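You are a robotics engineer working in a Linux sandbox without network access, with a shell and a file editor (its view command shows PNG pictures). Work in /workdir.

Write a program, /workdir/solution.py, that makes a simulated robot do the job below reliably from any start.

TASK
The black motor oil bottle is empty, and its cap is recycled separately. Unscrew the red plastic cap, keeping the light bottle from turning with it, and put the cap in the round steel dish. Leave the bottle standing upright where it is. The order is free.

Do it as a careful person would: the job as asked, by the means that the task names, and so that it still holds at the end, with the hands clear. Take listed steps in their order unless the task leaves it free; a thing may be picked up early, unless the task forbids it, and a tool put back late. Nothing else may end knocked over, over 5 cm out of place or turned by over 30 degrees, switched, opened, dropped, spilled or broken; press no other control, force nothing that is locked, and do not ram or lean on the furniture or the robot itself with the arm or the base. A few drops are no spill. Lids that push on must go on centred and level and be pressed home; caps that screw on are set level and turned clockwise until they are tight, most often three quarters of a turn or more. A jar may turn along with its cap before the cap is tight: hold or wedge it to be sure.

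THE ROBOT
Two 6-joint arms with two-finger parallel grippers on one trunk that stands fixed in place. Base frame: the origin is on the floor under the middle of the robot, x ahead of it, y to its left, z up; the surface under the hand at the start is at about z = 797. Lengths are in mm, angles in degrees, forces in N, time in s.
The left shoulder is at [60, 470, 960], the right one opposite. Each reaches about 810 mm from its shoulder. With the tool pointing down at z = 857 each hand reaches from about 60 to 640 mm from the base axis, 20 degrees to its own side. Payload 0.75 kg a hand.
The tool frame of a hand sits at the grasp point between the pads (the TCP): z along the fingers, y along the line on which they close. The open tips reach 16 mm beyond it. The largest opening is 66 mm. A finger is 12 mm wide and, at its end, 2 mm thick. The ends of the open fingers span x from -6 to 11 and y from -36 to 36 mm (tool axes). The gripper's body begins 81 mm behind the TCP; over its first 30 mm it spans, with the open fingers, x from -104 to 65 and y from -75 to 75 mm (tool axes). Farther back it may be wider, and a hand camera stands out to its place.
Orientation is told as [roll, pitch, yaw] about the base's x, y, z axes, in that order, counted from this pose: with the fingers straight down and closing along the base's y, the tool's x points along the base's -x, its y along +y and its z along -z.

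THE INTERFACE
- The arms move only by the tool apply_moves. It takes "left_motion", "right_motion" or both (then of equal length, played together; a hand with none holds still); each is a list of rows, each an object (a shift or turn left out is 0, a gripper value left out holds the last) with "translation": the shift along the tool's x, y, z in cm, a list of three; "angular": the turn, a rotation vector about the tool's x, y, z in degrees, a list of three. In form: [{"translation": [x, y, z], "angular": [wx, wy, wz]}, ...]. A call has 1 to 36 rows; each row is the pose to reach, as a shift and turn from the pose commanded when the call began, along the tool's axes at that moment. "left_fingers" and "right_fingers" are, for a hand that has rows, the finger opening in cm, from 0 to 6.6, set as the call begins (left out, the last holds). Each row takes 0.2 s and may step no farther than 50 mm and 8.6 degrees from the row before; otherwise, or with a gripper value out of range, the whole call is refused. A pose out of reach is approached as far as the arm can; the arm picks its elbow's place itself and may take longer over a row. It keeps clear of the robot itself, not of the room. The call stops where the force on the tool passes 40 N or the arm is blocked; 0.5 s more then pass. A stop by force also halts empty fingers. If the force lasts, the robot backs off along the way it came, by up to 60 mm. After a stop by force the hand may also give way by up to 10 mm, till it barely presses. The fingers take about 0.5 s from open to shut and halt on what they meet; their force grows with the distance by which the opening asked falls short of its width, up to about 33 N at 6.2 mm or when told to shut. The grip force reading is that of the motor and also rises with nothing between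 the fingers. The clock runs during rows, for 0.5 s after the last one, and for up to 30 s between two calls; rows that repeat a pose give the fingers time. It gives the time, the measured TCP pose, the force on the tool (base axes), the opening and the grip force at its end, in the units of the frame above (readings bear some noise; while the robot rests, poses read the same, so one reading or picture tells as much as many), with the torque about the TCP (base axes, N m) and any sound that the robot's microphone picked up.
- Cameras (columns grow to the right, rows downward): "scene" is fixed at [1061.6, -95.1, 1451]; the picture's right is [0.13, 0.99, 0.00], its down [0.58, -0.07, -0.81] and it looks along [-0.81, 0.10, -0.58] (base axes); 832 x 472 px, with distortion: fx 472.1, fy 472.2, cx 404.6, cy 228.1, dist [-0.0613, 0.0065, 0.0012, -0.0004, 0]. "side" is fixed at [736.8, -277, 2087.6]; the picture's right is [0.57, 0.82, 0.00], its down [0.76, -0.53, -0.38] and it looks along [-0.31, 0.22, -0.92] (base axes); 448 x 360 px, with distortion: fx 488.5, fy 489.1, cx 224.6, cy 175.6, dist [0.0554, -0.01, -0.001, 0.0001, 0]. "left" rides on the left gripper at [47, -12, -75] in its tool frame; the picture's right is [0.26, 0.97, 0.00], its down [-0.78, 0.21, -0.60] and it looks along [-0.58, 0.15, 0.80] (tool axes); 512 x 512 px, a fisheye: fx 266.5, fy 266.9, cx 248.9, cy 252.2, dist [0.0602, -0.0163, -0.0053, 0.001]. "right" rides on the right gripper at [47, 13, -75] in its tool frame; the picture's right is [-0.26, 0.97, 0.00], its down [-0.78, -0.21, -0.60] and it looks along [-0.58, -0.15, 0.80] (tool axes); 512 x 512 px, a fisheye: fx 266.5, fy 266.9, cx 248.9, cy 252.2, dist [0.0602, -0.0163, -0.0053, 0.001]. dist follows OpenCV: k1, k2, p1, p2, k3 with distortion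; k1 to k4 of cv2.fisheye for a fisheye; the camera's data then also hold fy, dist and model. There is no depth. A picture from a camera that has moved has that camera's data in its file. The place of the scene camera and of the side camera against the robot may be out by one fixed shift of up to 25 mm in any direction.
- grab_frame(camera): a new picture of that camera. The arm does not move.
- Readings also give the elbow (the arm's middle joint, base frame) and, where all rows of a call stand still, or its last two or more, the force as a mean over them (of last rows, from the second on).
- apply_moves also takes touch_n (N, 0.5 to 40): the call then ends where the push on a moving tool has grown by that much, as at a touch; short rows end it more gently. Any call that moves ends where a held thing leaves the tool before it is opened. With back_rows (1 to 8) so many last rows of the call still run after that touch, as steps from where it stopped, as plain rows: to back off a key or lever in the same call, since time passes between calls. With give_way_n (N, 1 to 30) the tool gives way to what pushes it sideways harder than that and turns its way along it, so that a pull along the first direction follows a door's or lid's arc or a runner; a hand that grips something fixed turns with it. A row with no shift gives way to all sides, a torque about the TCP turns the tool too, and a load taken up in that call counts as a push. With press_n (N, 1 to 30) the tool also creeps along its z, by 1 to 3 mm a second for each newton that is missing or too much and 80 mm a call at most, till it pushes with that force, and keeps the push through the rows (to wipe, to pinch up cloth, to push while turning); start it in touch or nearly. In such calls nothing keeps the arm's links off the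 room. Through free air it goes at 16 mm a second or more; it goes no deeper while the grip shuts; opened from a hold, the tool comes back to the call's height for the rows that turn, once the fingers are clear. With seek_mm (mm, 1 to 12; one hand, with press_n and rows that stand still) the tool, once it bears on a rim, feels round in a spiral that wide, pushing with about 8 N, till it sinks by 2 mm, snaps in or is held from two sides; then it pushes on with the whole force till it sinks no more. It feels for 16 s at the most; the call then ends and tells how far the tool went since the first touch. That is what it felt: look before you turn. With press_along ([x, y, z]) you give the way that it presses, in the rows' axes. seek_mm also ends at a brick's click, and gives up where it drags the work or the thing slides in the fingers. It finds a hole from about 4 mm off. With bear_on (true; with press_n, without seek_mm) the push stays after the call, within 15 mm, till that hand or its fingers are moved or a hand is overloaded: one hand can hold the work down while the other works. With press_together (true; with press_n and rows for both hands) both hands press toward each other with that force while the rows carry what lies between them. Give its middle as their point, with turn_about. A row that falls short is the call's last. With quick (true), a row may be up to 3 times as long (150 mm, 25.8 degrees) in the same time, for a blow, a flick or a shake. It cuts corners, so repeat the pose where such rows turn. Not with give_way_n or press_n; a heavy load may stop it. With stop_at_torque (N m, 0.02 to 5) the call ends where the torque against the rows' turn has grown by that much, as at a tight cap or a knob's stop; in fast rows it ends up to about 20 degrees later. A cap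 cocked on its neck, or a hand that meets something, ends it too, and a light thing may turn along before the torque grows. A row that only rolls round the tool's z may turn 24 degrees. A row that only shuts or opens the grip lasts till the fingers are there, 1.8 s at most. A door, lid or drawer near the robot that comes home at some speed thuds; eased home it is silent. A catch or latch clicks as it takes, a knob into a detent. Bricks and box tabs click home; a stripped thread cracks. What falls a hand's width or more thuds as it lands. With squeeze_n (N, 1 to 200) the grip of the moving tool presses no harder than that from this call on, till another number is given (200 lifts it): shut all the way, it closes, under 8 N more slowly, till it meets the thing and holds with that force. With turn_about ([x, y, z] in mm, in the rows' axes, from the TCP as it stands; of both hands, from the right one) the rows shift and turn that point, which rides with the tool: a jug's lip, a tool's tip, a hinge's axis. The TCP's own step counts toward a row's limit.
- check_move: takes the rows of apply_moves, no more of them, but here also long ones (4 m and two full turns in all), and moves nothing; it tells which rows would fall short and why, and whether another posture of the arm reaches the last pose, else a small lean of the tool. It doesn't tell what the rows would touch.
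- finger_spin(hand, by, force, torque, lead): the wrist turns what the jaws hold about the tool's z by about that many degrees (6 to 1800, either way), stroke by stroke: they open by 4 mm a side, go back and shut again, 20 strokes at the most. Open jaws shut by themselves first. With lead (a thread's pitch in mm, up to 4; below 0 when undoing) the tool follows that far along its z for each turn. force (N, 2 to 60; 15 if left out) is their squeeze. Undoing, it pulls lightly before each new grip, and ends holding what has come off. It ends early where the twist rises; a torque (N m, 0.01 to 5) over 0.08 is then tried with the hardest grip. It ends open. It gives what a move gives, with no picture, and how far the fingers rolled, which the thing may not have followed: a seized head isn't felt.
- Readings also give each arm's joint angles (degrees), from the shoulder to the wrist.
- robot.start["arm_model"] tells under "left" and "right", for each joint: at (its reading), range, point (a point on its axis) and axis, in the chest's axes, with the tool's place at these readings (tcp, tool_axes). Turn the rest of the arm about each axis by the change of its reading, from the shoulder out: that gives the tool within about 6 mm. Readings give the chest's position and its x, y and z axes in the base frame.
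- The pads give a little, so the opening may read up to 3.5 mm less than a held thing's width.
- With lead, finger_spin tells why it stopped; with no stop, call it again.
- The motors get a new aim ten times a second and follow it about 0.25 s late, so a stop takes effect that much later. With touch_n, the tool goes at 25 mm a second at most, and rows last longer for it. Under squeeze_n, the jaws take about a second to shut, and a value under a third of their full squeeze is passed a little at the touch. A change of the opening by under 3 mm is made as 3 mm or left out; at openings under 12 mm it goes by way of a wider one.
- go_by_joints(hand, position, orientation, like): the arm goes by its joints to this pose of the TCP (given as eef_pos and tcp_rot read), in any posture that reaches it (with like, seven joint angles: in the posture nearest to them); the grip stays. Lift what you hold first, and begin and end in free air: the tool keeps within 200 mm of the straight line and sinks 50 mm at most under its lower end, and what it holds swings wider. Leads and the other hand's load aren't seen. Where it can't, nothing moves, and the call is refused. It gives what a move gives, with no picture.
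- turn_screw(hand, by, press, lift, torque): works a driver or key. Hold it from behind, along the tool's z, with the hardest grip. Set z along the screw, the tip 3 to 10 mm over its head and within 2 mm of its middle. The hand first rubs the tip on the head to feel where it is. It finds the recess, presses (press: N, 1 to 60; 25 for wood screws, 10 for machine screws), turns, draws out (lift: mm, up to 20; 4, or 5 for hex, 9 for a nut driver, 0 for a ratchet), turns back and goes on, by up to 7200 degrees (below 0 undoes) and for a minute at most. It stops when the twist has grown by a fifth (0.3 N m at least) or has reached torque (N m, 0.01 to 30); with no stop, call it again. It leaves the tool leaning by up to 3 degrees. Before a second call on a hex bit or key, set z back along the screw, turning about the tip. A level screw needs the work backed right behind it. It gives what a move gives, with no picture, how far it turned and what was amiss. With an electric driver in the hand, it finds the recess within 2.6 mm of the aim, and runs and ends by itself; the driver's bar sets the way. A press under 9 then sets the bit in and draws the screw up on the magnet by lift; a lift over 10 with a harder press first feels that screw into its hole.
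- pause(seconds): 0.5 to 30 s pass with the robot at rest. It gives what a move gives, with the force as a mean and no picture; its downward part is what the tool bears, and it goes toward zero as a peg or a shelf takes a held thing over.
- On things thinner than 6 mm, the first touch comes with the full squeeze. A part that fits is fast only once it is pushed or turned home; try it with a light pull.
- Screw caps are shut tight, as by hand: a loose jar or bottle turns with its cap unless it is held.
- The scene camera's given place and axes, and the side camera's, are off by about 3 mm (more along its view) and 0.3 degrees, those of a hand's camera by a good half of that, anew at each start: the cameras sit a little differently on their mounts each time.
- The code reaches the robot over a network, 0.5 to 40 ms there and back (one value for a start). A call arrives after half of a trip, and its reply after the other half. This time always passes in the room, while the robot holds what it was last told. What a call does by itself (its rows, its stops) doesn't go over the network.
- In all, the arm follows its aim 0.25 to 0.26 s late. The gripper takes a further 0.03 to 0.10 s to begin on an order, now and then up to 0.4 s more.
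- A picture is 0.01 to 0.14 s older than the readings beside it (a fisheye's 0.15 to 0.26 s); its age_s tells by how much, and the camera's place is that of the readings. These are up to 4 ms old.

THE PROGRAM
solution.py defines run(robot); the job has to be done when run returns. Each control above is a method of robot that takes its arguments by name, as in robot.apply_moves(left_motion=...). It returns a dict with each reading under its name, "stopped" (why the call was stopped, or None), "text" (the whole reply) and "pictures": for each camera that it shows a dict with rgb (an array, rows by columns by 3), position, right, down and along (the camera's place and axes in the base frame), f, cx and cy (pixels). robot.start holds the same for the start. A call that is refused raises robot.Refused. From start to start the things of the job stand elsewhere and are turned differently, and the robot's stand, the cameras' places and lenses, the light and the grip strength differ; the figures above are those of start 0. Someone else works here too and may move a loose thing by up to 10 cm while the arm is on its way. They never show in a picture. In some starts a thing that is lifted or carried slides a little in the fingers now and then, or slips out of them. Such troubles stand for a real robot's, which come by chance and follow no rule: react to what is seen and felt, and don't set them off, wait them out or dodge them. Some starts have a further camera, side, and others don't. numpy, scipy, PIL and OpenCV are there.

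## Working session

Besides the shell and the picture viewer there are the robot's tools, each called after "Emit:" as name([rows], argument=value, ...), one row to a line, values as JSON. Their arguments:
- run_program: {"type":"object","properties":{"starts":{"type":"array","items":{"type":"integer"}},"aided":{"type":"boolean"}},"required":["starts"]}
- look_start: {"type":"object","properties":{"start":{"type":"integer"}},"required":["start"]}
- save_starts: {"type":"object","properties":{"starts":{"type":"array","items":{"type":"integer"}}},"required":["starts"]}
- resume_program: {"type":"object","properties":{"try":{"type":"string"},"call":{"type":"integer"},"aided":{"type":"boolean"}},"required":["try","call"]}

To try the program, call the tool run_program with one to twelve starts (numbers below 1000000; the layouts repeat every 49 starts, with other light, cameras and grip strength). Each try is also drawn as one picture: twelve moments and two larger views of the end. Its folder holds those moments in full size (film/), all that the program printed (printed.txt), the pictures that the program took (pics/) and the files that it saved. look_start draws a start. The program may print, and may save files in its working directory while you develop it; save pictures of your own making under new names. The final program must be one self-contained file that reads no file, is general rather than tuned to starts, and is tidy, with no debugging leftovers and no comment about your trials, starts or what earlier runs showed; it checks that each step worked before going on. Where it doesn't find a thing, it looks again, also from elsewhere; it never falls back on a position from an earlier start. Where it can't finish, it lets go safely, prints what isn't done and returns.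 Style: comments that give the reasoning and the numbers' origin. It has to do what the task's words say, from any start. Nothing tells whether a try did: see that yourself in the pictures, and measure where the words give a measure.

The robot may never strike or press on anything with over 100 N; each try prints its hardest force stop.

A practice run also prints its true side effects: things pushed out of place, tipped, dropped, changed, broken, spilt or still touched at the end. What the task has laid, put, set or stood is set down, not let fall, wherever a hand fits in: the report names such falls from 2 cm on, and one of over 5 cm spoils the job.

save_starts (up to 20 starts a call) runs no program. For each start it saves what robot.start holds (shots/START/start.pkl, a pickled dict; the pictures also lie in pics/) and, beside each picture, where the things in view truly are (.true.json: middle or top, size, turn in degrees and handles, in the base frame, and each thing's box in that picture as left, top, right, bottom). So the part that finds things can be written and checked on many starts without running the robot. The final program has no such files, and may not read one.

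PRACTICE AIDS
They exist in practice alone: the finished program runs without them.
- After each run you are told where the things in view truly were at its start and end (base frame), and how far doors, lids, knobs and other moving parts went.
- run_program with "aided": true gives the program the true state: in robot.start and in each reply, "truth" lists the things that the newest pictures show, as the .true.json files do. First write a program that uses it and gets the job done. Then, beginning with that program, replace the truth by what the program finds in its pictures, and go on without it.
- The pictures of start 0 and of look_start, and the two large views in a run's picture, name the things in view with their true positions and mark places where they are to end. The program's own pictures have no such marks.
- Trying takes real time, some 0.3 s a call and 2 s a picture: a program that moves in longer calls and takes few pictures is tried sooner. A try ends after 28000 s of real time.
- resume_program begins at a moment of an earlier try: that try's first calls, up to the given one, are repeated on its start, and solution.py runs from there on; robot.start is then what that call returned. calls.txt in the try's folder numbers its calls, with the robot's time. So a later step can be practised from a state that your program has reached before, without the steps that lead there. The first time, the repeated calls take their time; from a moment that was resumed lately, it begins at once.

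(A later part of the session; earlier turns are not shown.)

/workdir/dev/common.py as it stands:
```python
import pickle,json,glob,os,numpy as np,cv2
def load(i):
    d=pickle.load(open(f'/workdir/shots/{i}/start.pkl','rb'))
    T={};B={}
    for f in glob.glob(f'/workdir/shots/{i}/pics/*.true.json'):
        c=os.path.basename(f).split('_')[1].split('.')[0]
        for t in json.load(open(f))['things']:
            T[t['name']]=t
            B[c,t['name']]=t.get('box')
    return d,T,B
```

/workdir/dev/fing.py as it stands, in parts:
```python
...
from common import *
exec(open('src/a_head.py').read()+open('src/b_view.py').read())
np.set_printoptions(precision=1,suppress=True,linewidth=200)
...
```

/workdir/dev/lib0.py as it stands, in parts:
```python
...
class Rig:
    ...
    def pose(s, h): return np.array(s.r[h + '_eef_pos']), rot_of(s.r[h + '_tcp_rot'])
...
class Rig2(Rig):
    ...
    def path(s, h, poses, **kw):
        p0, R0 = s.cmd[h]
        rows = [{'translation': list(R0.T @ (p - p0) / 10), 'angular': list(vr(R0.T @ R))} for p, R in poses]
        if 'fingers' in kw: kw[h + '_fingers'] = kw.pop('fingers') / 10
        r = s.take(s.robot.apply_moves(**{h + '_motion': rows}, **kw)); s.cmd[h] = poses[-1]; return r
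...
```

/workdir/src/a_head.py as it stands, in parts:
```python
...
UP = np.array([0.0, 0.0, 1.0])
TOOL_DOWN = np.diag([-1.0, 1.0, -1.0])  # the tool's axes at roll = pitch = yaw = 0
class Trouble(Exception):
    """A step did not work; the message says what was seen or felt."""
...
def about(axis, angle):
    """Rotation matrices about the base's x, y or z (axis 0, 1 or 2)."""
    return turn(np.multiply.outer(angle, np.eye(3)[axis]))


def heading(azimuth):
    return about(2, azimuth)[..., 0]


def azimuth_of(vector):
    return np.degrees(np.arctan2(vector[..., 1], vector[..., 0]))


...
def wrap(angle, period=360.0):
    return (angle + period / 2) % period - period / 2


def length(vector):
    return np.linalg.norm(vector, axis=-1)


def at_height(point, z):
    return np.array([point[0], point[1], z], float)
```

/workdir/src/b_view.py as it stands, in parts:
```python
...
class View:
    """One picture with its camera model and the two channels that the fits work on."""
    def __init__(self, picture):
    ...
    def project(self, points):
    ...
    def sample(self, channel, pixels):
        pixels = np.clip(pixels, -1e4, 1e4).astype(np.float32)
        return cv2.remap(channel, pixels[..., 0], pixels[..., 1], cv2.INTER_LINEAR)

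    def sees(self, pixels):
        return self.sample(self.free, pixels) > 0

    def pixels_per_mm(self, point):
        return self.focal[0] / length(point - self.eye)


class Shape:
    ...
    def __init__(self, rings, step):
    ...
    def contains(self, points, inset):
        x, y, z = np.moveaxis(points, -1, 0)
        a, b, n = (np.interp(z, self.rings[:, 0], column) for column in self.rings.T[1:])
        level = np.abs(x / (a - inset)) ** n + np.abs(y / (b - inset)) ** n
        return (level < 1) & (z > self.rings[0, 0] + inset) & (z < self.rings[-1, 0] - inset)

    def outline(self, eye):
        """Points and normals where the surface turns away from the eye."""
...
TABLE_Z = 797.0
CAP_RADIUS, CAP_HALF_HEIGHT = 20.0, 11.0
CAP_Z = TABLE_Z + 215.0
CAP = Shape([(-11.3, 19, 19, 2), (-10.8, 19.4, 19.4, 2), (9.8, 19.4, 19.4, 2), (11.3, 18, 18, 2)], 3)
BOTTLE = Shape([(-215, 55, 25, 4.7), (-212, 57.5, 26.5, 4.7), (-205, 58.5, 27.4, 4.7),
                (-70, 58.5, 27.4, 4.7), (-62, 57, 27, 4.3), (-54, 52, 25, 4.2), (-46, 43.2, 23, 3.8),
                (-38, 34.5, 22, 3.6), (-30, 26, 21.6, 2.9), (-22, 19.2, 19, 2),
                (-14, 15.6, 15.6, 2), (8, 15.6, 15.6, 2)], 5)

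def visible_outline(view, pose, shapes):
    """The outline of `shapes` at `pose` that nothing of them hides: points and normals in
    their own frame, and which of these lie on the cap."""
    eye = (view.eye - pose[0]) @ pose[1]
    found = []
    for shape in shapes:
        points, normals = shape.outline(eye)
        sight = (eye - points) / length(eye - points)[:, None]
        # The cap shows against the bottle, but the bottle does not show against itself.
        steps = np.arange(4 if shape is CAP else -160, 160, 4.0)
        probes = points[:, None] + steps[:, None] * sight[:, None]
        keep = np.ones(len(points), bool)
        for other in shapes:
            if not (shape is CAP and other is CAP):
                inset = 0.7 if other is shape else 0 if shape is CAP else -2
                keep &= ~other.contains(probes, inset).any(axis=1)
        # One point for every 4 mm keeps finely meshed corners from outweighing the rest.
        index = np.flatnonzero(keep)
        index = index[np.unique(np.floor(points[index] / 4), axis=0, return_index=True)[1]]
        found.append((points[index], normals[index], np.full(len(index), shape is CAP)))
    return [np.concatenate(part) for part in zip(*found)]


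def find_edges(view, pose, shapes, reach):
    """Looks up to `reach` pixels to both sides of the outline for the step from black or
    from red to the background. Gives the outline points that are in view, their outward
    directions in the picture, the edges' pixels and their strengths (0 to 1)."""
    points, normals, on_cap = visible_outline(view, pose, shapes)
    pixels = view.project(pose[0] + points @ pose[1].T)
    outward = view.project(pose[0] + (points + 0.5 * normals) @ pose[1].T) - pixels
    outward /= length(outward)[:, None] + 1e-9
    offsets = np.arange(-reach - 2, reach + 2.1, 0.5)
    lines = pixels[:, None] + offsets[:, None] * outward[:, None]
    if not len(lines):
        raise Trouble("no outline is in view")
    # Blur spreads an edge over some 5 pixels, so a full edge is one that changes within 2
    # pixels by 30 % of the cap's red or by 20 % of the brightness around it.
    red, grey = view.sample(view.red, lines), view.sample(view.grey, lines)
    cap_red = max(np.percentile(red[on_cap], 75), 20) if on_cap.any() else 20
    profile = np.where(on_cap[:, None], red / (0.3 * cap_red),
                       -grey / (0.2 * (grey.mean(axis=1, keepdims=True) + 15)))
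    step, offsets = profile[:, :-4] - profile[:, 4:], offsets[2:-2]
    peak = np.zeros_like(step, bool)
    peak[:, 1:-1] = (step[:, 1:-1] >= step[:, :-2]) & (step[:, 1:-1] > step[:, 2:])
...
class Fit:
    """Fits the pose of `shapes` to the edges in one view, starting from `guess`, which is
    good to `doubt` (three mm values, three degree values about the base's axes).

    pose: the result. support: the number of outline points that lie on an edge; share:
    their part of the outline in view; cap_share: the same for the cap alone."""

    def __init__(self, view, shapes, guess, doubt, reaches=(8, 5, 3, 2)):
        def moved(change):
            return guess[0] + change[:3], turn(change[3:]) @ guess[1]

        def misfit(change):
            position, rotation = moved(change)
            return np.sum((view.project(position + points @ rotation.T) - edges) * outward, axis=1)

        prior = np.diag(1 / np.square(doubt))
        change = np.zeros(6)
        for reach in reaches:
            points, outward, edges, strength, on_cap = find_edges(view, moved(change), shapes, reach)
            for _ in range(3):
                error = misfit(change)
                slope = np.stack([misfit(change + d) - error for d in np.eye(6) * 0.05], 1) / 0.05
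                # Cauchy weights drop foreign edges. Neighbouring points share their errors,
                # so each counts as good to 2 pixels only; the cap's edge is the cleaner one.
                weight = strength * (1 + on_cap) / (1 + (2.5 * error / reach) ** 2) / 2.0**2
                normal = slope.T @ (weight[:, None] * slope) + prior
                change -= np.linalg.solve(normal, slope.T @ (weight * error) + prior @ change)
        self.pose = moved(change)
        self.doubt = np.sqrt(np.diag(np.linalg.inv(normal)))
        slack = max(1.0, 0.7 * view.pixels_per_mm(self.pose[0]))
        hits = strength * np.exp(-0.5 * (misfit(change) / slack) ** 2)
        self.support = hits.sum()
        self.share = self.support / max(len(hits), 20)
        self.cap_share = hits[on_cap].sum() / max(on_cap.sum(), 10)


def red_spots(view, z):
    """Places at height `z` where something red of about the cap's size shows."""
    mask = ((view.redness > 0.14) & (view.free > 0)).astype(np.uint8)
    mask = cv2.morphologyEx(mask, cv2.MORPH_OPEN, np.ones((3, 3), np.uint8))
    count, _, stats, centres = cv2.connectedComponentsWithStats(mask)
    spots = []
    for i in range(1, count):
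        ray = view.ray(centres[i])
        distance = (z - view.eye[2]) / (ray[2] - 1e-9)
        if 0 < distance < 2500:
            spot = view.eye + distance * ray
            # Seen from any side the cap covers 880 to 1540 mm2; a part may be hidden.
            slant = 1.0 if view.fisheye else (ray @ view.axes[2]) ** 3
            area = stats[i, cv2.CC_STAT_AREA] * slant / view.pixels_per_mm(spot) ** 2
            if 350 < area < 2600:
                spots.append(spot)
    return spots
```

View /workdir/dev/v.png

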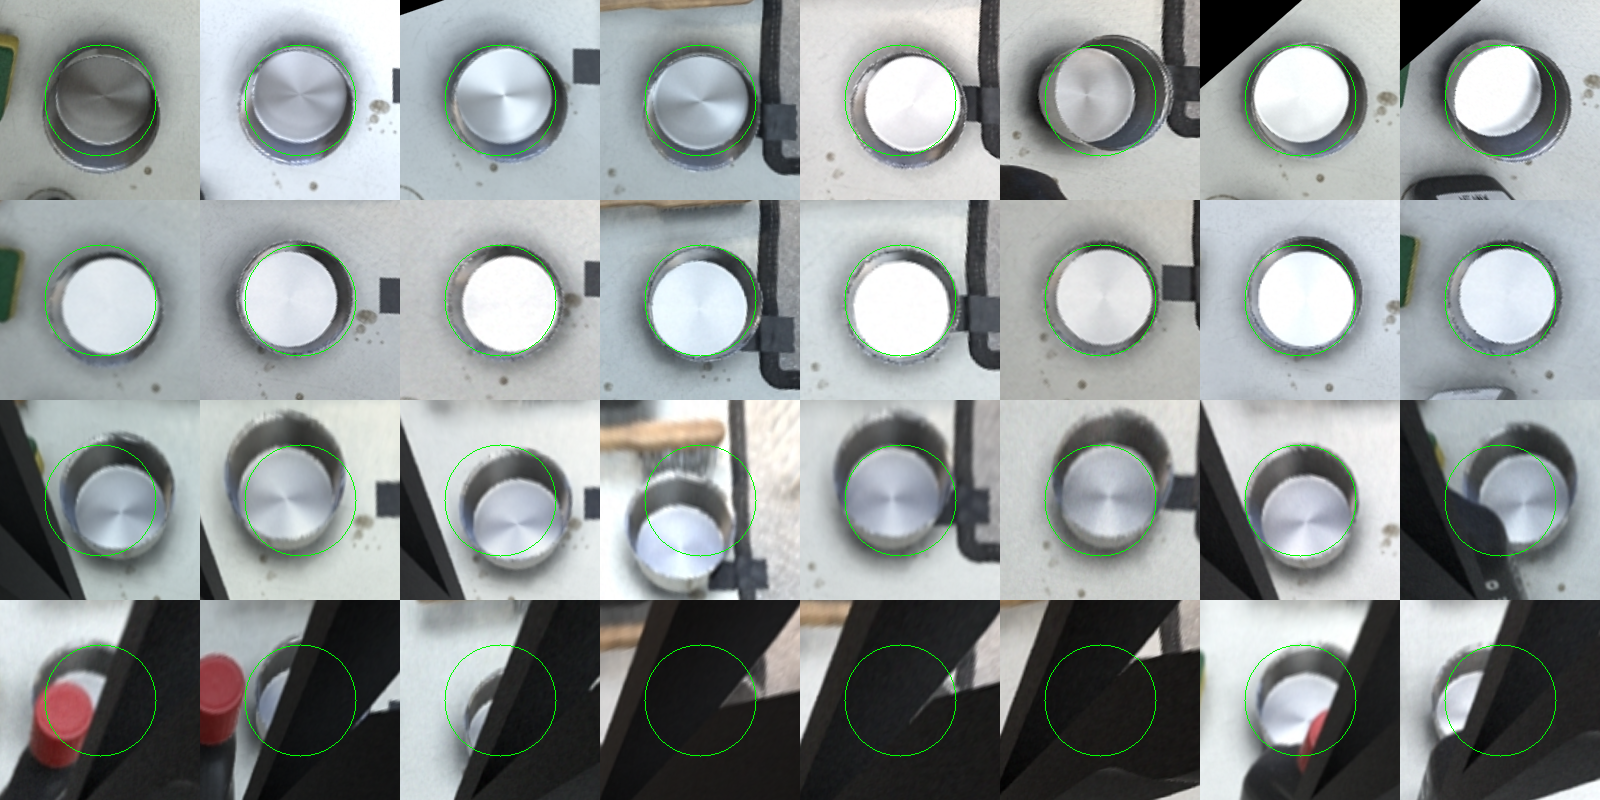

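```bash
cd /workdir; python - <<'E'
s=open('src/b_view.py').read()
a=s.index('def visible_outline'); b=s.index('def find_edges')
new='''def outline_of(*shapes):
    """An edge model: for an eye in the thing's own frame it gives the edge points in sight,
    the directions from their dark or red side to the other, and which lie on the cap."""

    def model(eye):
        found = []
        for shape in shapes:
            points, normals = shape.outline(eye)
            # The cap shows against the bottle, but the bottle does not show against itself.
            steps = np.arange(4 if shape is CAP else -160, 160, 4.0)
            probes = points[:, None] + steps[:, None] * unit(eye - points)[:, None]
            keep = np.ones(len(points), bool)
            for other in shapes:
                if not (shape is CAP and other is CAP):
                    inset = 0.7 if other is shape else 0 if shape is CAP else -2
                    keep &= ~other.contains(probes, inset).any(axis=1)
            # One point for every 4 mm keeps finely meshed corners from outweighing the rest.
            index = np.flatnonzero(keep)
            index = index[np.unique(np.floor(points[index] / 4), axis=0, return_index=True)[1]]
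            found.append((points[index], normals[index], np.full(len(index), shape is CAP)))
        return [np.concatenate(part) for part in zip(*found)]

    return model


SHUT_BOTTLE, OPEN_BOTTLE, LOOSE_CAP = outline_of(BOTTLE, CAP), outline_of(BOTTLE), outline_of(CAP)


def dish_edges(eye):
    """The dish's edge model, about the middle of its floor. Its wall shows darker than both
    the table and the floor, so rim and floor each give a circle where the wall is in sight."""
    radial = heading(np.arange(0, 360, 5.0))
    rim, floor = DISH_RADIUS * radial + DISH_DEPTH * UP, DISH_FLOOR_RADIUS * radial
    way_out = floor + (eye - floor) * DISH_DEPTH / max(eye[2], 1)
    seen = length(way_out[:, :2]) < DISH_RADIUS - 5
    points, radial = np.concatenate([rim[seen], floor[seen]]), np.tile(radial[seen], (2, 1))
    normals = unit(np.cross(np.cross(UP, radial), eye - points))
    normals[seen.sum():] *= -1
    return points, normals, np.zeros(len(points), bool)


'''
s=s[:a]+new+s[b:]
s=s.replace("def find_edges(view, pose, shapes, reach):","def find_edges(view, pose, model, reach):")
s=s.replace("points, normals, on_cap = visible_outline(view, pose, shapes)","points, normals, on_cap = model((view.eye - pose[0]) @ pose[1])\n    if not len(points):\n        raise Trouble(\"no outline is in view\")")
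s=s.replace('''    if not len(lines):
        raise Trouble("no outline is in view")
''','')
s=s.replace('''    outward = view.project(pose[0] + (points + 0.5 * normals) @ pose[1].T) - pixels
    outward /= length(outward)[:, None] + 1e-9
''','''    outward = unit(view.project(pose[0] + (points + 0.5 * normals) @ pose[1].T) - pixels)
''')
s=s.replace("def __init__(self, view, shapes, guess, doubt, reaches=(8, 5, 3, 2)):","def __init__(self, view, model, guess, doubt, reaches=(8, 5, 3, 2)):")
s=s.replace("find_edges(view, moved(change), shapes, reach)","find_edges(view, moved(change), model, reach)")
s=s.replace("Fits the pose of `shapes` to the edges","Fits the pose of an edge model to the edges")
s=s.replace("CAP_Z = TABLE_Z + 215.0\n","CAP_Z = TABLE_Z + 215.0\nDISH_RADIUS, DISH_FLOOR_RADIUS, DISH_DEPTH, DISH_FLOOR_Z = 75.0, 61.0, 39.0, TABLE_Z + 3.0\n")
s=s.replace('''    def pixels_per_mm(self, point):
''','''    def hide(self, points):
        """Marks the hull of these points, and 6 pixels round it, as hidden."""
        hull = cv2.convexHull(self.project(points).astype(np.int32))
        cv2.fillConvexPoly(self.free, hull, 0)
        cv2.polylines(self.free, [hull], True, 0, 12)

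    def pixels_per_mm(self, point):
''')
a=s.index('def red_spots')
s=s[:a].rstrip()+'\n'
open('src/b_view.py','w').write(s)
h=open('src/a_head.py').read()
h=h.replace('''def at_height''','''def unit(vector):
    return vector / (length(vector)[..., None] + 1e-12)


def at_height''')
open('src/a_head.py','w').write(h)
E
cat > src/c_find.py <<'E'


# ----------------------------------------------------------------------------------------
# Finding the things in one view
# ----------------------------------------------------------------------------------------

# A finger's sections, measured in the hand's pictures: tool z, x from, x to, thickness.
FINGER = np.array([(16, -6, 6, 3), (-10, -9, 11, 9), (-35, -15, 15, 22), (-62, -16, 17, 45)], float)


def hide_hand(view, pose, opening):
    """Masks the fingers, the gripper's body at the picture's foot and the lens's dark rim."""
    for side in (-1, 1):
        corners = np.array([(x, side * (opening / 2 + y), z) for z, x0, x1, thickness in FINGER
                            for x in (x0, x1) for y in (0, thickness)])
        for i in range(0, len(corners) - 4, 4):
            view.hide(pose[0] + corners[i:i + 8] @ pose[1].T)
    rows, columns = np.indices(view.free.shape)
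    across, down = (columns - view.centre[0]) / view.focal[0], (rows - view.centre[1]) / view.focal[1]
    view.free[(down > 0.7) | (np.hypot(across, down) > 1.03)] = 0


def red_spots(view, z):
    """Places at about height `z` where something red of the cap's size shows."""
    mask = ((view.redness > 0.14) & (view.free > 0)).astype(np.uint8)
    mask = cv2.morphologyEx(mask, cv2.MORPH_OPEN, np.ones((3, 3), np.uint8))
    count, _, stats, centres = cv2.connectedComponentsWithStats(mask)
    spots = []
    for i in range(1, count):
        ray = view.ray(centres[i])
        # The cap's mantle covers 880 mm2 and its top 1180 mm2; a flat lens enlarges aslant.
        shown = 880 * np.hypot(ray[0], ray[1]) + 1180 * abs(ray[2])
        slant = 1.0 if view.fisheye else (ray @ view.axes[2]) ** 3
        distance = view.focal[0] * np.sqrt(shown / (stats[i, cv2.CC_STAT_AREA] * slant))
        by_height = (z - view.eye[2]) / (ray[2] - 1e-9)
        # From near by the size tells the distance better than the height does.
        if view.fisheye and distance < 250 and abs(ray[2] * (distance - by_height)) < 60:
            spots.append(view.eye + distance * ray)
        elif 0.5 * distance < by_height < min(1.4 * distance, 2500):
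            spots.append(view.eye + by_height * ray)
    return [spot for spot in spots if in_workspace(spot)]


WORKSPACE = np.array([(140.0, -640.0), (900.0, 640.0)])  # past the robot's stand, in arm's reach


def in_workspace(point):
    return bool(np.all((WORKSPACE[0] < point[:2]) & (point[:2] < WORKSPACE[1])))


def fit_in(view, model, guess, turn_doubt):
    """A fit with the doubts that suit the camera: a hand's true tilt is known to some degrees
    only, while a fixed camera is level to 0.3 degrees but may be shifted by 25 mm."""
    if view.fisheye:
        return Fit(view, model, guess, (20, 20, 20, 3, 3, turn_doubt), (20, 12, 8, 5, 3, 3))
    return Fit(view, model, guess, (20, 20, 15, 0.3, 0.3, turn_doubt), (8, 5, 3, 2, 2))


def find_bottle(view, expected=None):
    """The fit of the bottle with its cap on, or None. A wrong place scores shares under 0.3."""
    def best(guesses):
        fits = [fit_in(view, SHUT_BOTTLE, guess, 15) for guess in guesses]
        fits = [fit for fit in fits if fit.cap_share > 0.45 and fit.share > 0.45]
        return max(fits, key=lambda fit: fit.share, default=None)

    spots = red_spots(view, CAP_Z)
    if expected is not None:
        # A cap in front of something red makes no spot of its own, so `expected` is tried too.
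        near = [spot for spot in spots if length(spot - expected[0]) < 150]
        fit = best([expected] + [(spot, expected[1]) for spot in near])
        if fit and fit.share > 0.65:
            return fit
    return best([(spot, about(2, yaw)) for spot in spots for yaw in range(0, 180, 30)]
                + ([fit.pose] if expected is not None and fit else []))


def find_loose_cap(view):
    """The fit of a cap that lies on its face or on its side at the table's height, or None."""
    guesses = [(spot, np.eye(3)) for spot in red_spots(view, TABLE_Z + CAP_HALF_HEIGHT)]
    guesses += [(spot, about(2, yaw) @ about(1, 90)) for yaw in range(0, 180, 30)
                for spot in red_spots(view, TABLE_Z + CAP_RADIUS)]
    fits = [fit_in(view, LOOSE_CAP, guess, 15) for guess in guesses]
    return max((fit for fit in fits if fit.share > 0.6), key=lambda fit: fit.share, default=None)


MAP_STEP = 3.0


def top_view(view, channel, z):
    """The workspace at height `z` as a map (rows along x, columns along y), the cells of it
    that the view sees, and the cells' places."""
    places = np.stack(np.meshgrid(*(np.arange(low - 90, high + 90, MAP_STEP) for low, high
                                    in WORKSPACE.T), [z], indexing="ij"), axis=-1)[:, :, 0]
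    pixels = view.project(places)
    return view.sample(channel, pixels), view.sees(pixels), places


def circle_votes(view, z, radius):
    """For each cell of the map: how much of a circle round it gets brighter outwards."""
    grey, seen, places = top_view(view, view.grey, z)
    slope = np.array(np.gradient(np.log(cv2.GaussianBlur(grey, (0, 0), 1) + 15)))
    slope *= cv2.erode(seen.astype(np.uint8), np.ones((7, 7))) / np.hypot(np.hypot(*slope), 0.05)
    reach = int(radius / MAP_STEP) + 4
    offsets = np.mgrid[-reach:reach + 1, -reach:reach + 1] * MAP_STEP
    distance = np.hypot(*offsets) + 1e-9
    ring = np.exp(-0.5 * ((distance - radius) / 4) ** 2)
    return sum(cv2.filter2D(slope[i], -1, ring * offsets[i] / distance / ring.sum())
               for i in range(2)), places


def find_dish(view, near=None):
    """The fit of the dish, within 170 mm of `near` if that is given, or None."""
    rim, places = circle_votes(view, DISH_FLOOR_Z + DISH_DEPTH, DISH_RADIUS)
    votes = rim - circle_votes(view, DISH_FLOOR_Z, DISH_FLOOR_RADIUS)[0]
    if near is not None:
        votes[length(places[..., :2] - near[:2]) > 170] = 0
    peaks = np.argwhere((votes == cv2.dilate(votes, np.ones((9, 9)))) & (votes > 0.15))
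    peaks = sorted(map(tuple, peaks), key=lambda cell: -votes[cell])[:3]
    fits = [fit_in(view, dish_edges, (at_height(places[cell], DISH_FLOOR_Z), np.eye(3)), 0.1)
            for cell in peaks]
    fits = [fit for fit in fits if fit.share > 0.5 and fit.support > 30]
    return max(fits, key=lambda fit: fit.support, default=None)
E
cat > dev/t_find.py <<'E'
import sys,time; sys.path.insert(0,'dev')
from common import *
exec(''.join(open('src/'+f).read() for f in ('a_head.py','b_view.py','c_find.py')))
np.set_printoptions(precision=0,suppress=True,linewidth=200)
for i in range(36):
    d,T,B=load(i); s='%2d'%i; t0=time.time()
    for cam in ('scene','side','left','right'):
        v=View(d['pictures'][cam])
        if v.fisheye:
            hide_hand(v,(np.array(d[cam+'_eef_pos']),Rotation.from_euler('xyz',d[cam+'_tcp_rot'],degrees=True).as_matrix()@TOOL_DOWN),66)
        if sys.argv[1]=='b':
            f=find_bottle(v)
            s+=' | '+('%-34s'%'-' if f is None else '%4.0f %4.0f %4.0f y%4.0f s%.2f %.2f %3.0f '%(*(f.pose[0]-T['lid']['centre']),wrap(azimuth_of(f.pose[1][:,0])-T['motor oil bottle']['yaw'],180),f.share,f.cap_share,f.support))
        elif sys.argv[1]=='d':
            f=find_dish(v)
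            s+=' | '+('%-25s'%'-' if f is None else '%4.0f %4.0f %4.0f s%.2f %3.0f '%(*(f.pose[0]-at_height(T['steel parts dish']['centre'],800)),f.share,f.support))
        else:
            f=find_loose_cap(v)
            s+=' | '+('%-25s'%'-' if f is None else '%4.0f %4.0f %4.0f s%.2f %3.0f '%(*(f.pose[0]),f.share,f.support))
    print(s,'%.1fs'%(time.time()-t0))
E
python dev/t_find.py b; python dev/t_find.py d
```

```text
 0 |  -10   -3   13 y   1 s0.75 0.98 123  |  -14   -5   -3 y   0 s0.88 0.99 139  |    2    6   -0 y   2 s0.83 0.92  76  | -                                  0.5s
 1 |  -12   -3   10 y  -0 s0.83 0.98 127  |  -10   -5    1 y   1 s0.92 0.99 143  |  -15   -9    5 y  -3 s0.71 0.91 108  |    4   19    1 y   0 s0.74 0.61  78  0.6s
 2 |   -5    5    8 y  -0 s0.80 0.98 124  |    0    8   -1 y   0 s0.78 0.98 116  |    1   -8    0 y  -3 s0.71 0.97  87  | -                                  0.5s
 3 |  -12   -7    9 y   0 s0.78 0.99 119  |   -9   -4    4 y   0 s0.91 0.98 135  | -                                  | -                                  0.4s
 4 |  -11   -8    6 y   0 s0.81 0.97 125  |   -6   -7    5 y   0 s0.94 0.99 147  | -                                  | -                                  0.4s
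 5 |   -8  -12    4 y   1 s0.77 0.96 123  |   -6   -5    4 y  -3 s0.75 0.99 108  |  -16  -13    6 y  -3 s0.85 0.93 130  |    0  -14   -7 y   0 s0.91 0.92 140  0.6s
 6 |    5   -1    3 y  -1 s0.94 0.97 153  |   -8    1   -1 y   2 s0.83 0.98 125  |  -10   -9    8 y   0 s0.77 0.94 115  | -                                  0.7s
 7 |  -13    9    6 y  -0 s0.95 0.98 145  |  -11   -4    1 y  -0 s0.67 0.98 100  | -                                  | -                                  0.4s
 8 |  -15    1    8 y  -0 s0.83 0.98 127  |   -5   -2    5 y   0 s0.96 0.98 146  |  -10   -6   -6 y  -1 s0.96 0.97  92  | -                                  0.6s
 9 |  -12  -14    1 y   1 s0.68 0.99 105  |   -3  -10    4 y   1 s0.77 0.99 120  |   -2   -8    3 y   4 s0.73 0.88  97  |   -5  -10   -7 y  -2 s0.81 0.62 116  0.6s
10 |  -11    4   13 y  -0 s0.98 0.98 159  |  -12    2   -1 y  -1 s0.80 0.97 118  |    9    8    0 y  -3 s0.94 0.96 100  | -                                  0.5s
11 |   -7    0    4 y  -0 s0.85 0.98 130  |   -8    8    1 y   2 s0.83 0.99 124  |    5    4   -1 y  -3 s0.94 0.94 151  | -                                  0.7s
12 |  -13   -9    6 y  -0 s0.89 0.97 132  |   -8    2   -3 y  -2 s0.79 0.98 117  |   -8  -11   -3 y  -6 s0.95 0.96 104  | -                                  0.5s
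13 |  -11   -3    8 y  -3 s0.81 0.96 119  |   -4    2    5 y   0 s0.68 0.96 105  |  -15    2    4 y  -1 s0.83 0.91 119  |    4  -10   -0 y  -0 s0.76 0.94 113  0.7s
14 |    5    1    7 y   1 s0.70 0.98 112  |    8   -2    4 y  -1 s0.87 0.98 133  | -                                  | -                                  0.4s
15 |   -4    2   -0 y  -0 s0.98 0.99 158  |   -0   -1   -8 y   0 s0.83 0.98 125  |    5   -1    6 y   2 s0.78 0.97  88  | -                                  0.5s
16 |    9   -9    7 y  -0 s0.96 0.98 157  |    2   -0    3 y  -1 s0.94 0.98 146  |  -10   -0   -7 y   3 s0.90 0.98 122  | -                                  0.5s
17 |   -2    7    7 y   1 s0.82 0.95 119  |  -11    8    4 y   0 s0.94 0.98 145  |    9   11   -2 y   2 s0.94 0.97 149  | -                                  0.6s
18 |   -1    6    6 y  -1 s0.88 0.97 135  |    3    4    1 y  -1 s0.72 0.96 107  |   10    6    3 y  -1 s0.96 0.98  91  | -                                  0.4s
19 |   -5   -2   10 y   0 s0.96 0.96 151  |   -7   -5    0 y   1 s0.75 0.98 111  |    0    5  -10 y   1 s0.88 0.96 102  | -                                  0.6s
20 |    0   -9    5 y  -1 s0.77 0.96 121  |    6   -5   -2 y  -2 s0.87 0.98 135  | -                                  | -                                  0.4s
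21 |    5   -5   14 y  -1 s0.91 0.99 158  |    3   -5    1 y   1 s0.78 0.99 118  | -                                  | -                                  0.3s
22 |    3   -2    8 y  -0 s0.96 0.94 158  |    4    3   -6 y   1 s0.93 0.97 143  |    3   10   -5 y   3 s0.79 0.95 121  | -                                  0.7s
23 |   11   -2   13 y  -0 s0.98 0.98 165  |   -1   -1   -2 y   1 s0.91 0.98 146  |    5    6    1 y   2 s0.84 0.95 131  | -                                  0.5s
24 |    2   -8    3 y  -0 s0.89 0.98 137  |    6   -7   -2 y  -1 s0.90 0.97 139  |   -0   17   -5 y   3 s0.90 0.96  71  | -                                  0.5s
25 |  -10   -4    8 y  -1 s0.82 0.99 126  |   -4   -4    5 y   0 s0.93 0.99 141  |    3   -1    6 y   2 s0.66 0.92  78  |   14   -7  -10 y  -1 s0.86 0.76  83  0.6s
26 |  -17    5    9 y  -0 s0.74 0.99 113  |  -10    4   -1 y  -1 s0.78 0.98 122  | -                                  |  -10   -0   -2 y   4 s0.71 0.92 103  0.6s
27 |  -16    8    5 y   1 s0.81 0.99 127  |   -7   -1    7 y   1 s0.77 0.98 118  |    0  -12    3 y  -1 s0.96 0.96  93  | -                                  0.5s
28 |  -21   10    7 y  -2 s0.79 0.97 126  |  -10   -2   -1 y   0 s0.80 0.97 122  | -                                  | -                                  0.3s
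29 |   -2    6    9 y  -1 s0.74 0.98 127  |   -5    9   -1 y   1 s0.88 0.97 136  |    7   25  -13 y   5 s0.95 0.97  88  | -                                  0.4s
30 |   -4    7   10 y  -0 s0.90 0.98 146  |    1    7    4 y   0 s0.97 0.99  86  |   13   16   -6 y   2 s0.94 0.95  87  | -                                  0.4s
31 |    1   -4    4 y   1 s0.83 0.97 127  |    9    1    4 y   1 s0.95 0.99 145  | -                                  |   -9    4   11 y  -1 s0.74 0.58 104  0.5s
32 |   -8    7    3 y   0 s0.88 0.98 133  |    3    6   -4 y  -0 s0.83 0.98 123  |    7   -6   -1 y  -3 s0.96 0.96 118  | -                                  0.5s
33 |   -8    3    9 y  -0 s0.82 0.98 133  |   -8    1   -2 y  -3 s0.90 0.96 137  | -                                  | -                                  0.4s
34 |  -14    3   10 y  -2 s0.66 0.99 109  |   -9    5    1 y   1 s0.94 0.98 146  | -                                  | -                                  0.3s
35 |   -4    1    5 y  -0 s0.70 0.97 109  |   -2    6   -2 y  -2 s0.71 0.98 107  |    4    4   -3 y   1 s0.79 0.95 123  | -                                  0.4s
 0 | -                         |  -10   -8    9 s0.61  88  | -                         | -                         0.3s
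 1 |  -14   -2   16 s0.50  50  |  -11   -6   16 s0.56  81  | -                         | -                         0.3s
 2 | -                         |    3   10    8 s0.51  73  | -                         | -                         0.3s
 3 | -                         |  -10   -3    9 s0.55  80  | -                         | -                         0.3s
 4 | -                         |   -6   -8   17 s0.65  94  | -                         |  194  -76   -3 s0.51  31  0.3s
 5 | -                         |   -5  -10   15 s0.52  75  | -                         | -                         0.3s
 6 | -                         |   -8   -2   15 s0.57  81  | -                         | -                         0.3s
 7 |  -14   10   17 s0.51  51  | -                         | -                         | -                         0.3s
 8 | -                         | -                         | -                         | -                         0.3s
 9 | -                         | -                         | -                         | -                         0.3sTraceback (most recent call last):
  File "/workdir/dev/t_find.py", line 15, in <module>
    f=find_dish(v)
  File "<string>", line 406, in find_dish
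  File "<string>", line 342, in fit_in
  File "<string>", line 272, in __init__
  File "<string>", line 229, in find_edges
Trouble: no outline is in view
```

```bash
cd /workdir; cat > dev/t_dish.py <<'E'
import sys,time; sys.path.insert(0,'dev')
from common import *
exec(''.join(open('src/'+f).read() for f in ('a_head.py','b_view.py','c_find.py')))
o=[]
for i in (0,2,5,8,16,21):
    d,T,B=load(i); c=at_height(T['steel parts dish']['centre'],800); row=[]
    for cam in ('scene','side','right'):
        v=View(d['pictures'][cam])
        if v.fisheye:
            hide_hand(v,(np.array(d[cam+'_eef_pos']),Rotation.from_euler('xyz',d[cam+'_tcp_rot'],degrees=True).as_matrix()@TOOL_DOWN),66)
        rim, places = circle_votes(v, DISH_FLOOR_Z + DISH_DEPTH, DISH_RADIUS)
        votes = rim - circle_votes(v, DISH_FLOOR_Z, DISH_FLOOR_RADIUS)[0]
        cell=np.unravel_index(votes.argmax(),votes.shape)
        print(i,cam,places[cell][:2]-c[:2],votes.max(),rim[cell])
        f=fit_in(v,dish_edges,(at_height(places[cell],800),np.eye(3)),.1)
        p,out,e,s,_=find_edges(v,f.pose,dish_edges,3)
        u=v.project(f.pose[0]+p@f.pose[1].T); m=v.project(c+20*UP).round(); W=150 if cam!='side' else 90; k=300/W
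        im=cv2.resize(cv2.getRectSubPix(np.ascontiguousarray(d['pictures'][cam]['rgb'][...,::-1]),(W,W),tuple(m)),(300,300),interpolation=cv2.INTER_CUBIC)
        for a,b,ss in zip(u,e,s):
            cv2.circle(im,tuple(((a-m)*k+149.5).round().astype(int).tolist()),1,(0,255,0) if ss>.5 else (0,0,255),-1)
        cv2.putText(im,'%.2f'%f.share,(5,20),0,.6,(0,255,255),1)
        row.append(im)
    o.append(np.vstack(row))
cv2.imwrite('dev/v.png',np.hstack(o))
E
python dev/t_dish.py
```

```text
0 scene [-24.  -1.] 0.76519775 0.46093
0 side [-12.  -7.] 1.1277483 0.34050184
0 right [ 27. -19.] 0.76885694 0.19622113
2 scene [-17.   8.] 0.73958683 0.20002295
2 side [ 4. 11.] 0.97502714 0.26057655
2 right [37. 20.] 0.9962483 0.48187137
5 scene [ -6. -11.] 0.8411714 0.19512823
5 side [-3. -8.] 1.0611854 0.3366638
5 right [  9. -20.] 0.8747014 0.09359165
8 scene [-15.   4.] 0.66497034 0.16124481
8 side [-6.  1.] 0.73823035 0.12490615
8 right [-15.  28.] 0.6716615 -0.118172616
16 scene [ 11. -35.] 1.0352787 0.24621032
16 side [ 2. -2.] 1.1782594 0.41288066
16 right [ 47. -11.] 0.9319753 0.4216686
21 scene [-11. -24.] 1.0075696 0.21953163
21 side [ 4. -6.] 1.1638143 0.39421406
21 right [ 40. -27.] 0.7787001 0.15664053
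```

View /workdir/dev/v.png

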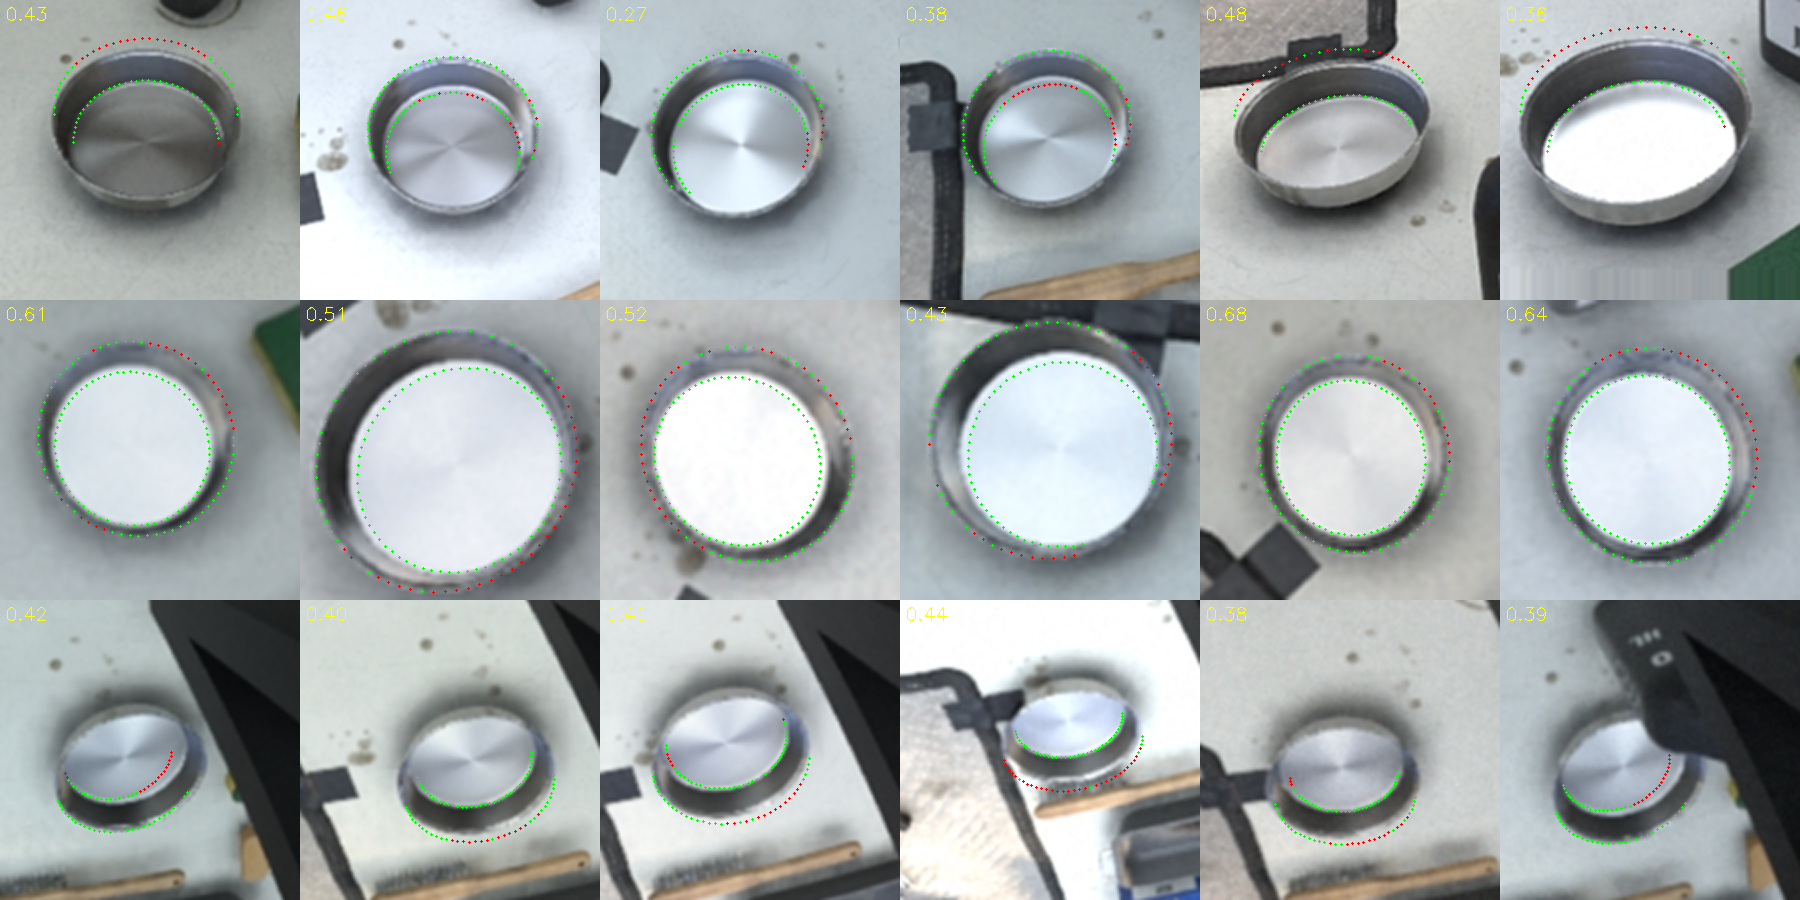

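```bash
cd /workdir; python - <<'E'
s=open('src/b_view.py').read()
a=s.index('def dish_edges'); b=s.index('def find_edges')
s=s[:a]+'''def dish_edges(eye):
    """The dish's edge model, about the middle of its floor. Its wall shows darker than both
    the table and the floor: where it is in sight, its top and its foot give an edge each."""
    radial = heading(np.arange(0, 360, 5.0))
    rim, foot = DISH_RADIUS * radial + DISH_DEPTH * UP, WALL_FOOT[0] * radial + WALL_FOOT[1] * UP
    way_out = foot + (eye - foot) * (DISH_DEPTH - WALL_FOOT[1]) / max(eye[2] - WALL_FOOT[1], 1)
    clear = DISH_RADIUS - length(way_out[:, :2])
    seen, hidden = clear > 3, clear < -3  # a hidden foot: the near rim cuts the floor off
    parts = (rim, seen, 1), (foot, seen, -1), (rim, hidden, -1)
    points = np.concatenate([ring[part] for ring, part, _ in parts])
    tangents = np.concatenate([sign * np.cross(UP, radial[part]) for _, part, sign in parts])
    return points, unit(np.cross(tangents, eye - points)), np.zeros(len(points), bool)


'''+s[b:]
s=s.replace("DISH_RADIUS, DISH_FLOOR_RADIUS, DISH_DEPTH, DISH_FLOOR_Z = 75.0, 61.0, 39.0, TABLE_Z + 3.0\n","DISH_RADIUS, DISH_DEPTH, DISH_FLOOR_Z = 74.0, 38.0, TABLE_Z + 3.0\nWALL_FOOT = (64.0, 4.0)  # radius and height at which the dish's bright floor ends\n")
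s=s.replace('''    if not len(points):
        raise Trouble("no outline is in view")
''','')
s=s.replace('''        pixels = np.clip(pixels, -1e4, 1e4).astype(np.float32)
''','''        if not pixels.size:
            return np.zeros(pixels.shape[:-1])
        pixels = np.clip(pixels, -1e4, 1e4).astype(np.float32)
''')
open('src/b_view.py','w').write(s)
c=open('src/c_find.py').read()
c=c.replace("circle_votes(view, DISH_FLOOR_Z, DISH_FLOOR_RADIUS)","circle_votes(view, DISH_FLOOR_Z + WALL_FOOT[1], WALL_FOOT[0])")
open('src/c_find.py','w').write(c)
E
cat > dev/t_dish2.py <<'E'
import sys,time; sys.path.insert(0,'dev')
from common import *
exec(''.join(open('src/'+f).read() for f in ('a_head.py','b_view.py','c_find.py')))
np.set_printoptions(precision=2,suppress=True,linewidth=200)
V=[]
for i in range(0,36,2):
    d,T,B=load(i); c=at_height(T['steel parts dish']['centre'],800)
    for cam in ('scene','side'):
        v=View(d['pictures'][cam]); f=find_bottle(v); off=f.pose[0]-T['lid']['centre']
        V.append((v,c+off))
def cost(x):
    global DISH_RADIUS,DISH_DEPTH,WALL_FOOT
    DISH_RADIUS,DISH_DEPTH=x[:2]; WALL_FOOT=tuple(x[2:])
    F=[Fit(v,dish_edges,(c,np.eye(3)),(8,8,8,.3,.3,.1),(6,4,3,2)) for v,c in V]
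    return np.mean([f.share for f in F]),np.mean([f.pose[0]-c for f,(v,c) in zip(F,V)],0)
for R in (73,74,75):
  for D in (34,37,40):
    for r in (63,65,67):
      print(R,D,r,[ '%.2f %s'%cost((R,D,r,h)) for h in (4,8,12)])
E
python dev/t_dish2.py
```

```text
73 34 63 ['0.74 [ 1.88 -1.06  8.1 ]', '0.71 [ 2.05 -1.33  6.24]', '0.70 [ 1.93 -1.38  3.78]']
73 34 65 ['0.68 [ 1.82 -1.28  0.59]', '0.66 [ 2.13 -1.65 -1.5 ]', '0.61 [ 2.2  -1.42 -2.44]']
73 34 67 ['0.58 [ 1.91 -1.56 -2.33]', '0.54 [ 2.47 -1.52 -2.67]', '0.49 [ 2.98 -1.08 -2.47]']
73 37 63 ['0.73 [ 1.78 -1.01  6.98]', '0.74 [ 2.02 -0.89  6.39]', '0.71 [ 2.14 -1.26  4.14]']
73 37 65 ['0.72 [ 1.92 -0.9   1.02]', '0.67 [ 2.04 -1.17 -1.01]', '0.65 [ 2.55 -1.46 -2.47]']
73 37 67 ['0.59 [ 1.85 -0.91 -1.61]', '0.57 [ 2.11 -1.4  -3.43]', '0.53 [ 2.83 -1.26 -3.18]']
73 40 63 ['0.69 [ 1.82 -0.8   5.69]', '0.75 [ 1.9  -0.84  5.43]', '0.74 [ 2.16 -0.78  4.5 ]']
73 40 65 ['0.72 [ 1.85 -0.73  0.39]', '0.71 [ 2.07 -0.78 -0.52]', '0.66 [ 2.24 -1.14 -2.67]']
73 40 67 ['0.63 [ 1.84 -0.6  -1.2 ]', '0.58 [ 1.87 -0.78 -2.97]', '0.55 [ 2.37 -1.12 -4.16]']
74 34 63 ['0.75 [ 1.55 -1.14  6.4 ]', '0.74 [ 1.81 -1.27  5.24]', '0.71 [ 1.61 -1.16  2.76]']
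74 34 65 ['0.72 [ 1.65 -1.26 -0.52]', '0.68 [ 1.87 -1.61 -2.47]', '0.65 [ 1.64 -1.28 -3.91]']
74 34 67 ['0.59 [ 1.89 -1.37 -2.91]', '0.57 [ 2.49 -1.28 -3.43]', '0.51 [ 2.52 -0.8  -3.61]']
74 37 63 ['0.72 [ 1.47 -1.11  5.03]', '0.76 [ 1.7  -1.    4.64]', '0.73 [ 1.84 -1.19  3.08]']
74 37 65 ['0.75 [ 1.44 -1.13 -1.14]', '0.71 [ 1.78 -1.16 -2.29]', '0.67 [ 1.95 -1.35 -4.11]']
74 37 67 ['0.63 [ 1.53 -0.92 -2.72]', '0.57 [ 2.11 -1.24 -4.06]', '0.54 [ 2.59 -0.93 -4.42]']
74 40 63 ['0.67 [ 1.51 -0.98  3.55]', '0.74 [ 1.55 -0.94  3.34]', '0.76 [ 1.82 -0.9   2.72]']
74 40 65 ['0.73 [ 1.39 -0.97 -1.96]', '0.74 [ 1.64 -0.92 -2.69]', '0.69 [ 2.1  -1.03 -3.88]']
74 40 67 ['0.66 [ 1.36 -0.76 -3.08]', '0.61 [ 1.67 -0.77 -3.96]', '0.56 [ 2.45 -1.07 -5.07]']
75 34 63 ['0.74 [ 1.16 -1.38  3.83]', '0.75 [ 1.39 -1.38  3.14]', '0.71 [ 1.34 -1.13  1.4 ]']
75 34 65 ['0.75 [ 1.34 -1.54 -2.77]', '0.70 [ 1.32 -1.6  -4.4 ]', '0.67 [ 1.12 -1.18 -5.88]']
75 34 67 ['0.61 [ 1.87 -1.25 -4.27]', '0.58 [ 1.97 -1.1  -5.72]', '0.53 [ 2.14 -0.54 -5.8 ]']
75 37 63 ['0.69 [ 1.11 -1.25  2.61]', '0.75 [ 1.29 -1.27  2.07]', '0.74 [ 1.43 -1.25  1.12]']
75 37 65 ['0.75 [ 0.98 -1.39 -3.9 ]', '0.73 [ 1.51 -1.38 -4.5 ]', '0.69 [ 1.37 -1.34 -6.22]']
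75 37 67 ['0.65 [ 1.27 -1.08 -4.92]', '0.59 [ 2.   -1.06 -5.66]', '0.56 [ 2.15 -0.66 -6.71]']
75 40 63 ['0.63 [ 1.22 -1.18  1.4 ]', '0.71 [ 1.19 -1.12  0.94]', '0.76 [ 1.36 -1.15  0.18]']
75 40 65 ['0.71 [ 0.99 -1.25 -4.62]', '0.75 [ 1.1  -1.23 -5.65]', '0.71 [ 1.63 -1.26 -6.3 ]']
75 40 67 ['0.66 [ 0.79 -1.05 -5.98]', '0.62 [ 1.54 -0.86 -6.07]', '0.57 [ 2.15 -0.8  -7.06]']
```

```bash
cd /workdir; sed -i 's/^WALL_FOOT = (64.0, 4.0)/WALL_FOOT = (64.0, 7.0)/' src/b_view.py; python dev/t_find.py d; python dev/t_find.py c | grep -E 's[01]\.[0-9]+ '
```

```text
 0 |   -7   -2   17 s0.67  71  |  -12   -7    0 s0.81 117  | -                         |   20  -22   -5 s0.74  61  0.3s
 1 |  -12   -4    8 s0.84  85  |   -9   -8    3 s0.71 102  | -                         |   18   17   12 s0.76  82  0.3s
 2 |   -8    6    5 s0.83  86  |    4    7    1 s0.75 108  | -                         |   18   20   17 s0.82  87  0.3s
 3 |  -13   -7    6 s0.82  83  |   -7   -4    2 s0.75 109  | -                         |   24  -12    9 s0.80  85  0.3s
 4 |  -10  -11    1 s0.93 100  |   -4   -7    5 s0.79 113  | -                         |   12    2    3 s0.70  75  0.3s
 5 |   -4  -11    7 s0.76  76  |   -3   -7    5 s0.75 108  | -                         |    3  -21   -7 s0.78  80  0.3s
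 6 |    9   -4    2 s0.75  78  |   -6   -3    2 s0.71 102  | -                         | -                         0.3s
 7 |  -14   10    4 s0.75  75  |   -9   -5    2 s0.72 103  | -                         |   -6   -5   -9 s0.76  81  0.3s
 8 |  -16   -0    5 s0.76  76  |   -3   -5   -2 s0.71  88  | -                         | -                         0.3s
 9 |  -12  -13   -0 s0.73  77  |   -1  -13    0 s0.71 103  | -                         |  -22  -19  -22 s0.75  79  0.3s
10 |  -12    3    8 s0.75  76  |   -9    0    4 s0.73 105  | -                         |    2   29   -4 s0.73  77  0.3s
11 |   -8   -5    1 s0.82  88  |   -7    5    1 s0.71 102  | -                         |   24   14    3 s0.69  75  0.3s
12 |  -12  -11    5 s0.85 101  |   -8   -1    3 s0.71 102  | -                         |   25   10   11 s0.65  68  0.3s
13 |   -7   -6    9 s0.82  82  |    0    0    3 s0.88  93  | -                         |    4  -16  -17 s0.66  61  0.3s
14 |    3   -0    4 s0.87  91  |   11   -4    2 s0.86  88  | -                         |   10  -38   -4 s0.70  74  0.3s
15 |   -3    1    0 s0.84  93  |   -0   -3   -0 s0.71 102  | -                         |   -1    5   -6 s0.80  87  0.3s
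16 |    9   -6   11 s0.71  74  |    3   -2    4 s0.87 125  | -                         |   24  -14   14 s0.72  78  0.3s
17 |   -3    1   -0 s0.79  84  |  -11    7    3 s0.79 113  | -                         |   26   -9    7 s0.70  74  0.3s
18 |   -0    6    3 s0.84 106  |    6    1    1 s0.70  72  | -                         |   26   -7   -2 s0.61  65  0.3s
19 |   -4   -1   14 s0.83  85  |   -6   -7    2 s0.72 103  | -                         |    8   -2   -1 s0.80  86  0.3s
20 |    0  -12    3 s0.87  87  |    8   -6    3 s0.74 107  | -                         |    7   -2   -6 s0.77  56  0.3s
21 |    4   -6   14 s0.80  84  |    4   -5   -1 s0.80 116  | -                         |   30  -26   -4 s0.74  62  0.3s
22 |    4   -0   12 s0.62  65  |    6    0    2 s0.68  98  | -                         |   22  -23    7 s0.55  59  0.3s
23 |   15   -7   18 s0.51  54  |    0   -4    3 s0.80 115  | -                         |    2  -35    1 s0.72  75  0.3s
24 |    1   -7   -1 s0.78  84  |    6   -8    6 s0.74  89  | -                         |   24   -0    8 s0.63  67  0.3s
25 |  -10   -4    6 s0.80  85  |   -1   -5    7 s0.76  99  | -                         |   35  -22    2 s0.71  75  0.3s
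26 |  -17    4    3 s0.74  88  |   -8    1    3 s0.70 101  | -                         |   -1   20   -8 s0.62  66  0.3s
27 |  -14    7    5 s0.82  82  |   -6   -3    6 s0.76  89  | -                         |   -9   23   -7 s0.75  79  0.3s
28 |  -19    9    7 s0.82  87  |   -7   -4    4 s0.75 108  | -                         |    1   20    1 s0.76  81  0.3s
29 |   -3    3    6 s0.83  86  |   -2    7    4 s0.82 118  | -                         |  -13   -3  -14 s0.59  63  0.3s
30 |   -5    5    7 s0.83  86  |    4    5    1 s0.72 104  | -                         |   -6    4  -15 s0.57  60  0.3s
31 |    4   -7    4 s0.86 101  |   12   -1   -2 s0.75  95  | -                         |  -23   10  -17 s0.74  78  0.3s
32 |   -6    7    1 s0.82  88  |    5    4    1 s0.68  88  | -                         | -                         0.3s
33 |  -14    3    3 s0.77  81  |   -5    1    2 s0.75 108  | -                         |   19  -12   -0 s0.86  92  0.3s
34 |  -14    2    9 s0.76  82  |   -7    6   -1 s0.80 115  | -                         |   -5    4  -11 s0.81  76  0.3s
35 |   -6   -3    3 s0.86  92  |   -1    4   -3 s0.70 100  | -                         |    7    5   -9 s0.55  58  0.3s
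 4 | -                         | -                         | -                         |  483  250  827 s0.72  18  0.2s
14 | -                         | -                         | -                         |  701   35  820 s0.68  16  0.2s
24 | -                         | -                         |  748  -71  830 s0.67  15  | -                         0.2s
26 | -                         | -                         |  434 -145  824 s0.64  16  | -                         0.2s
```

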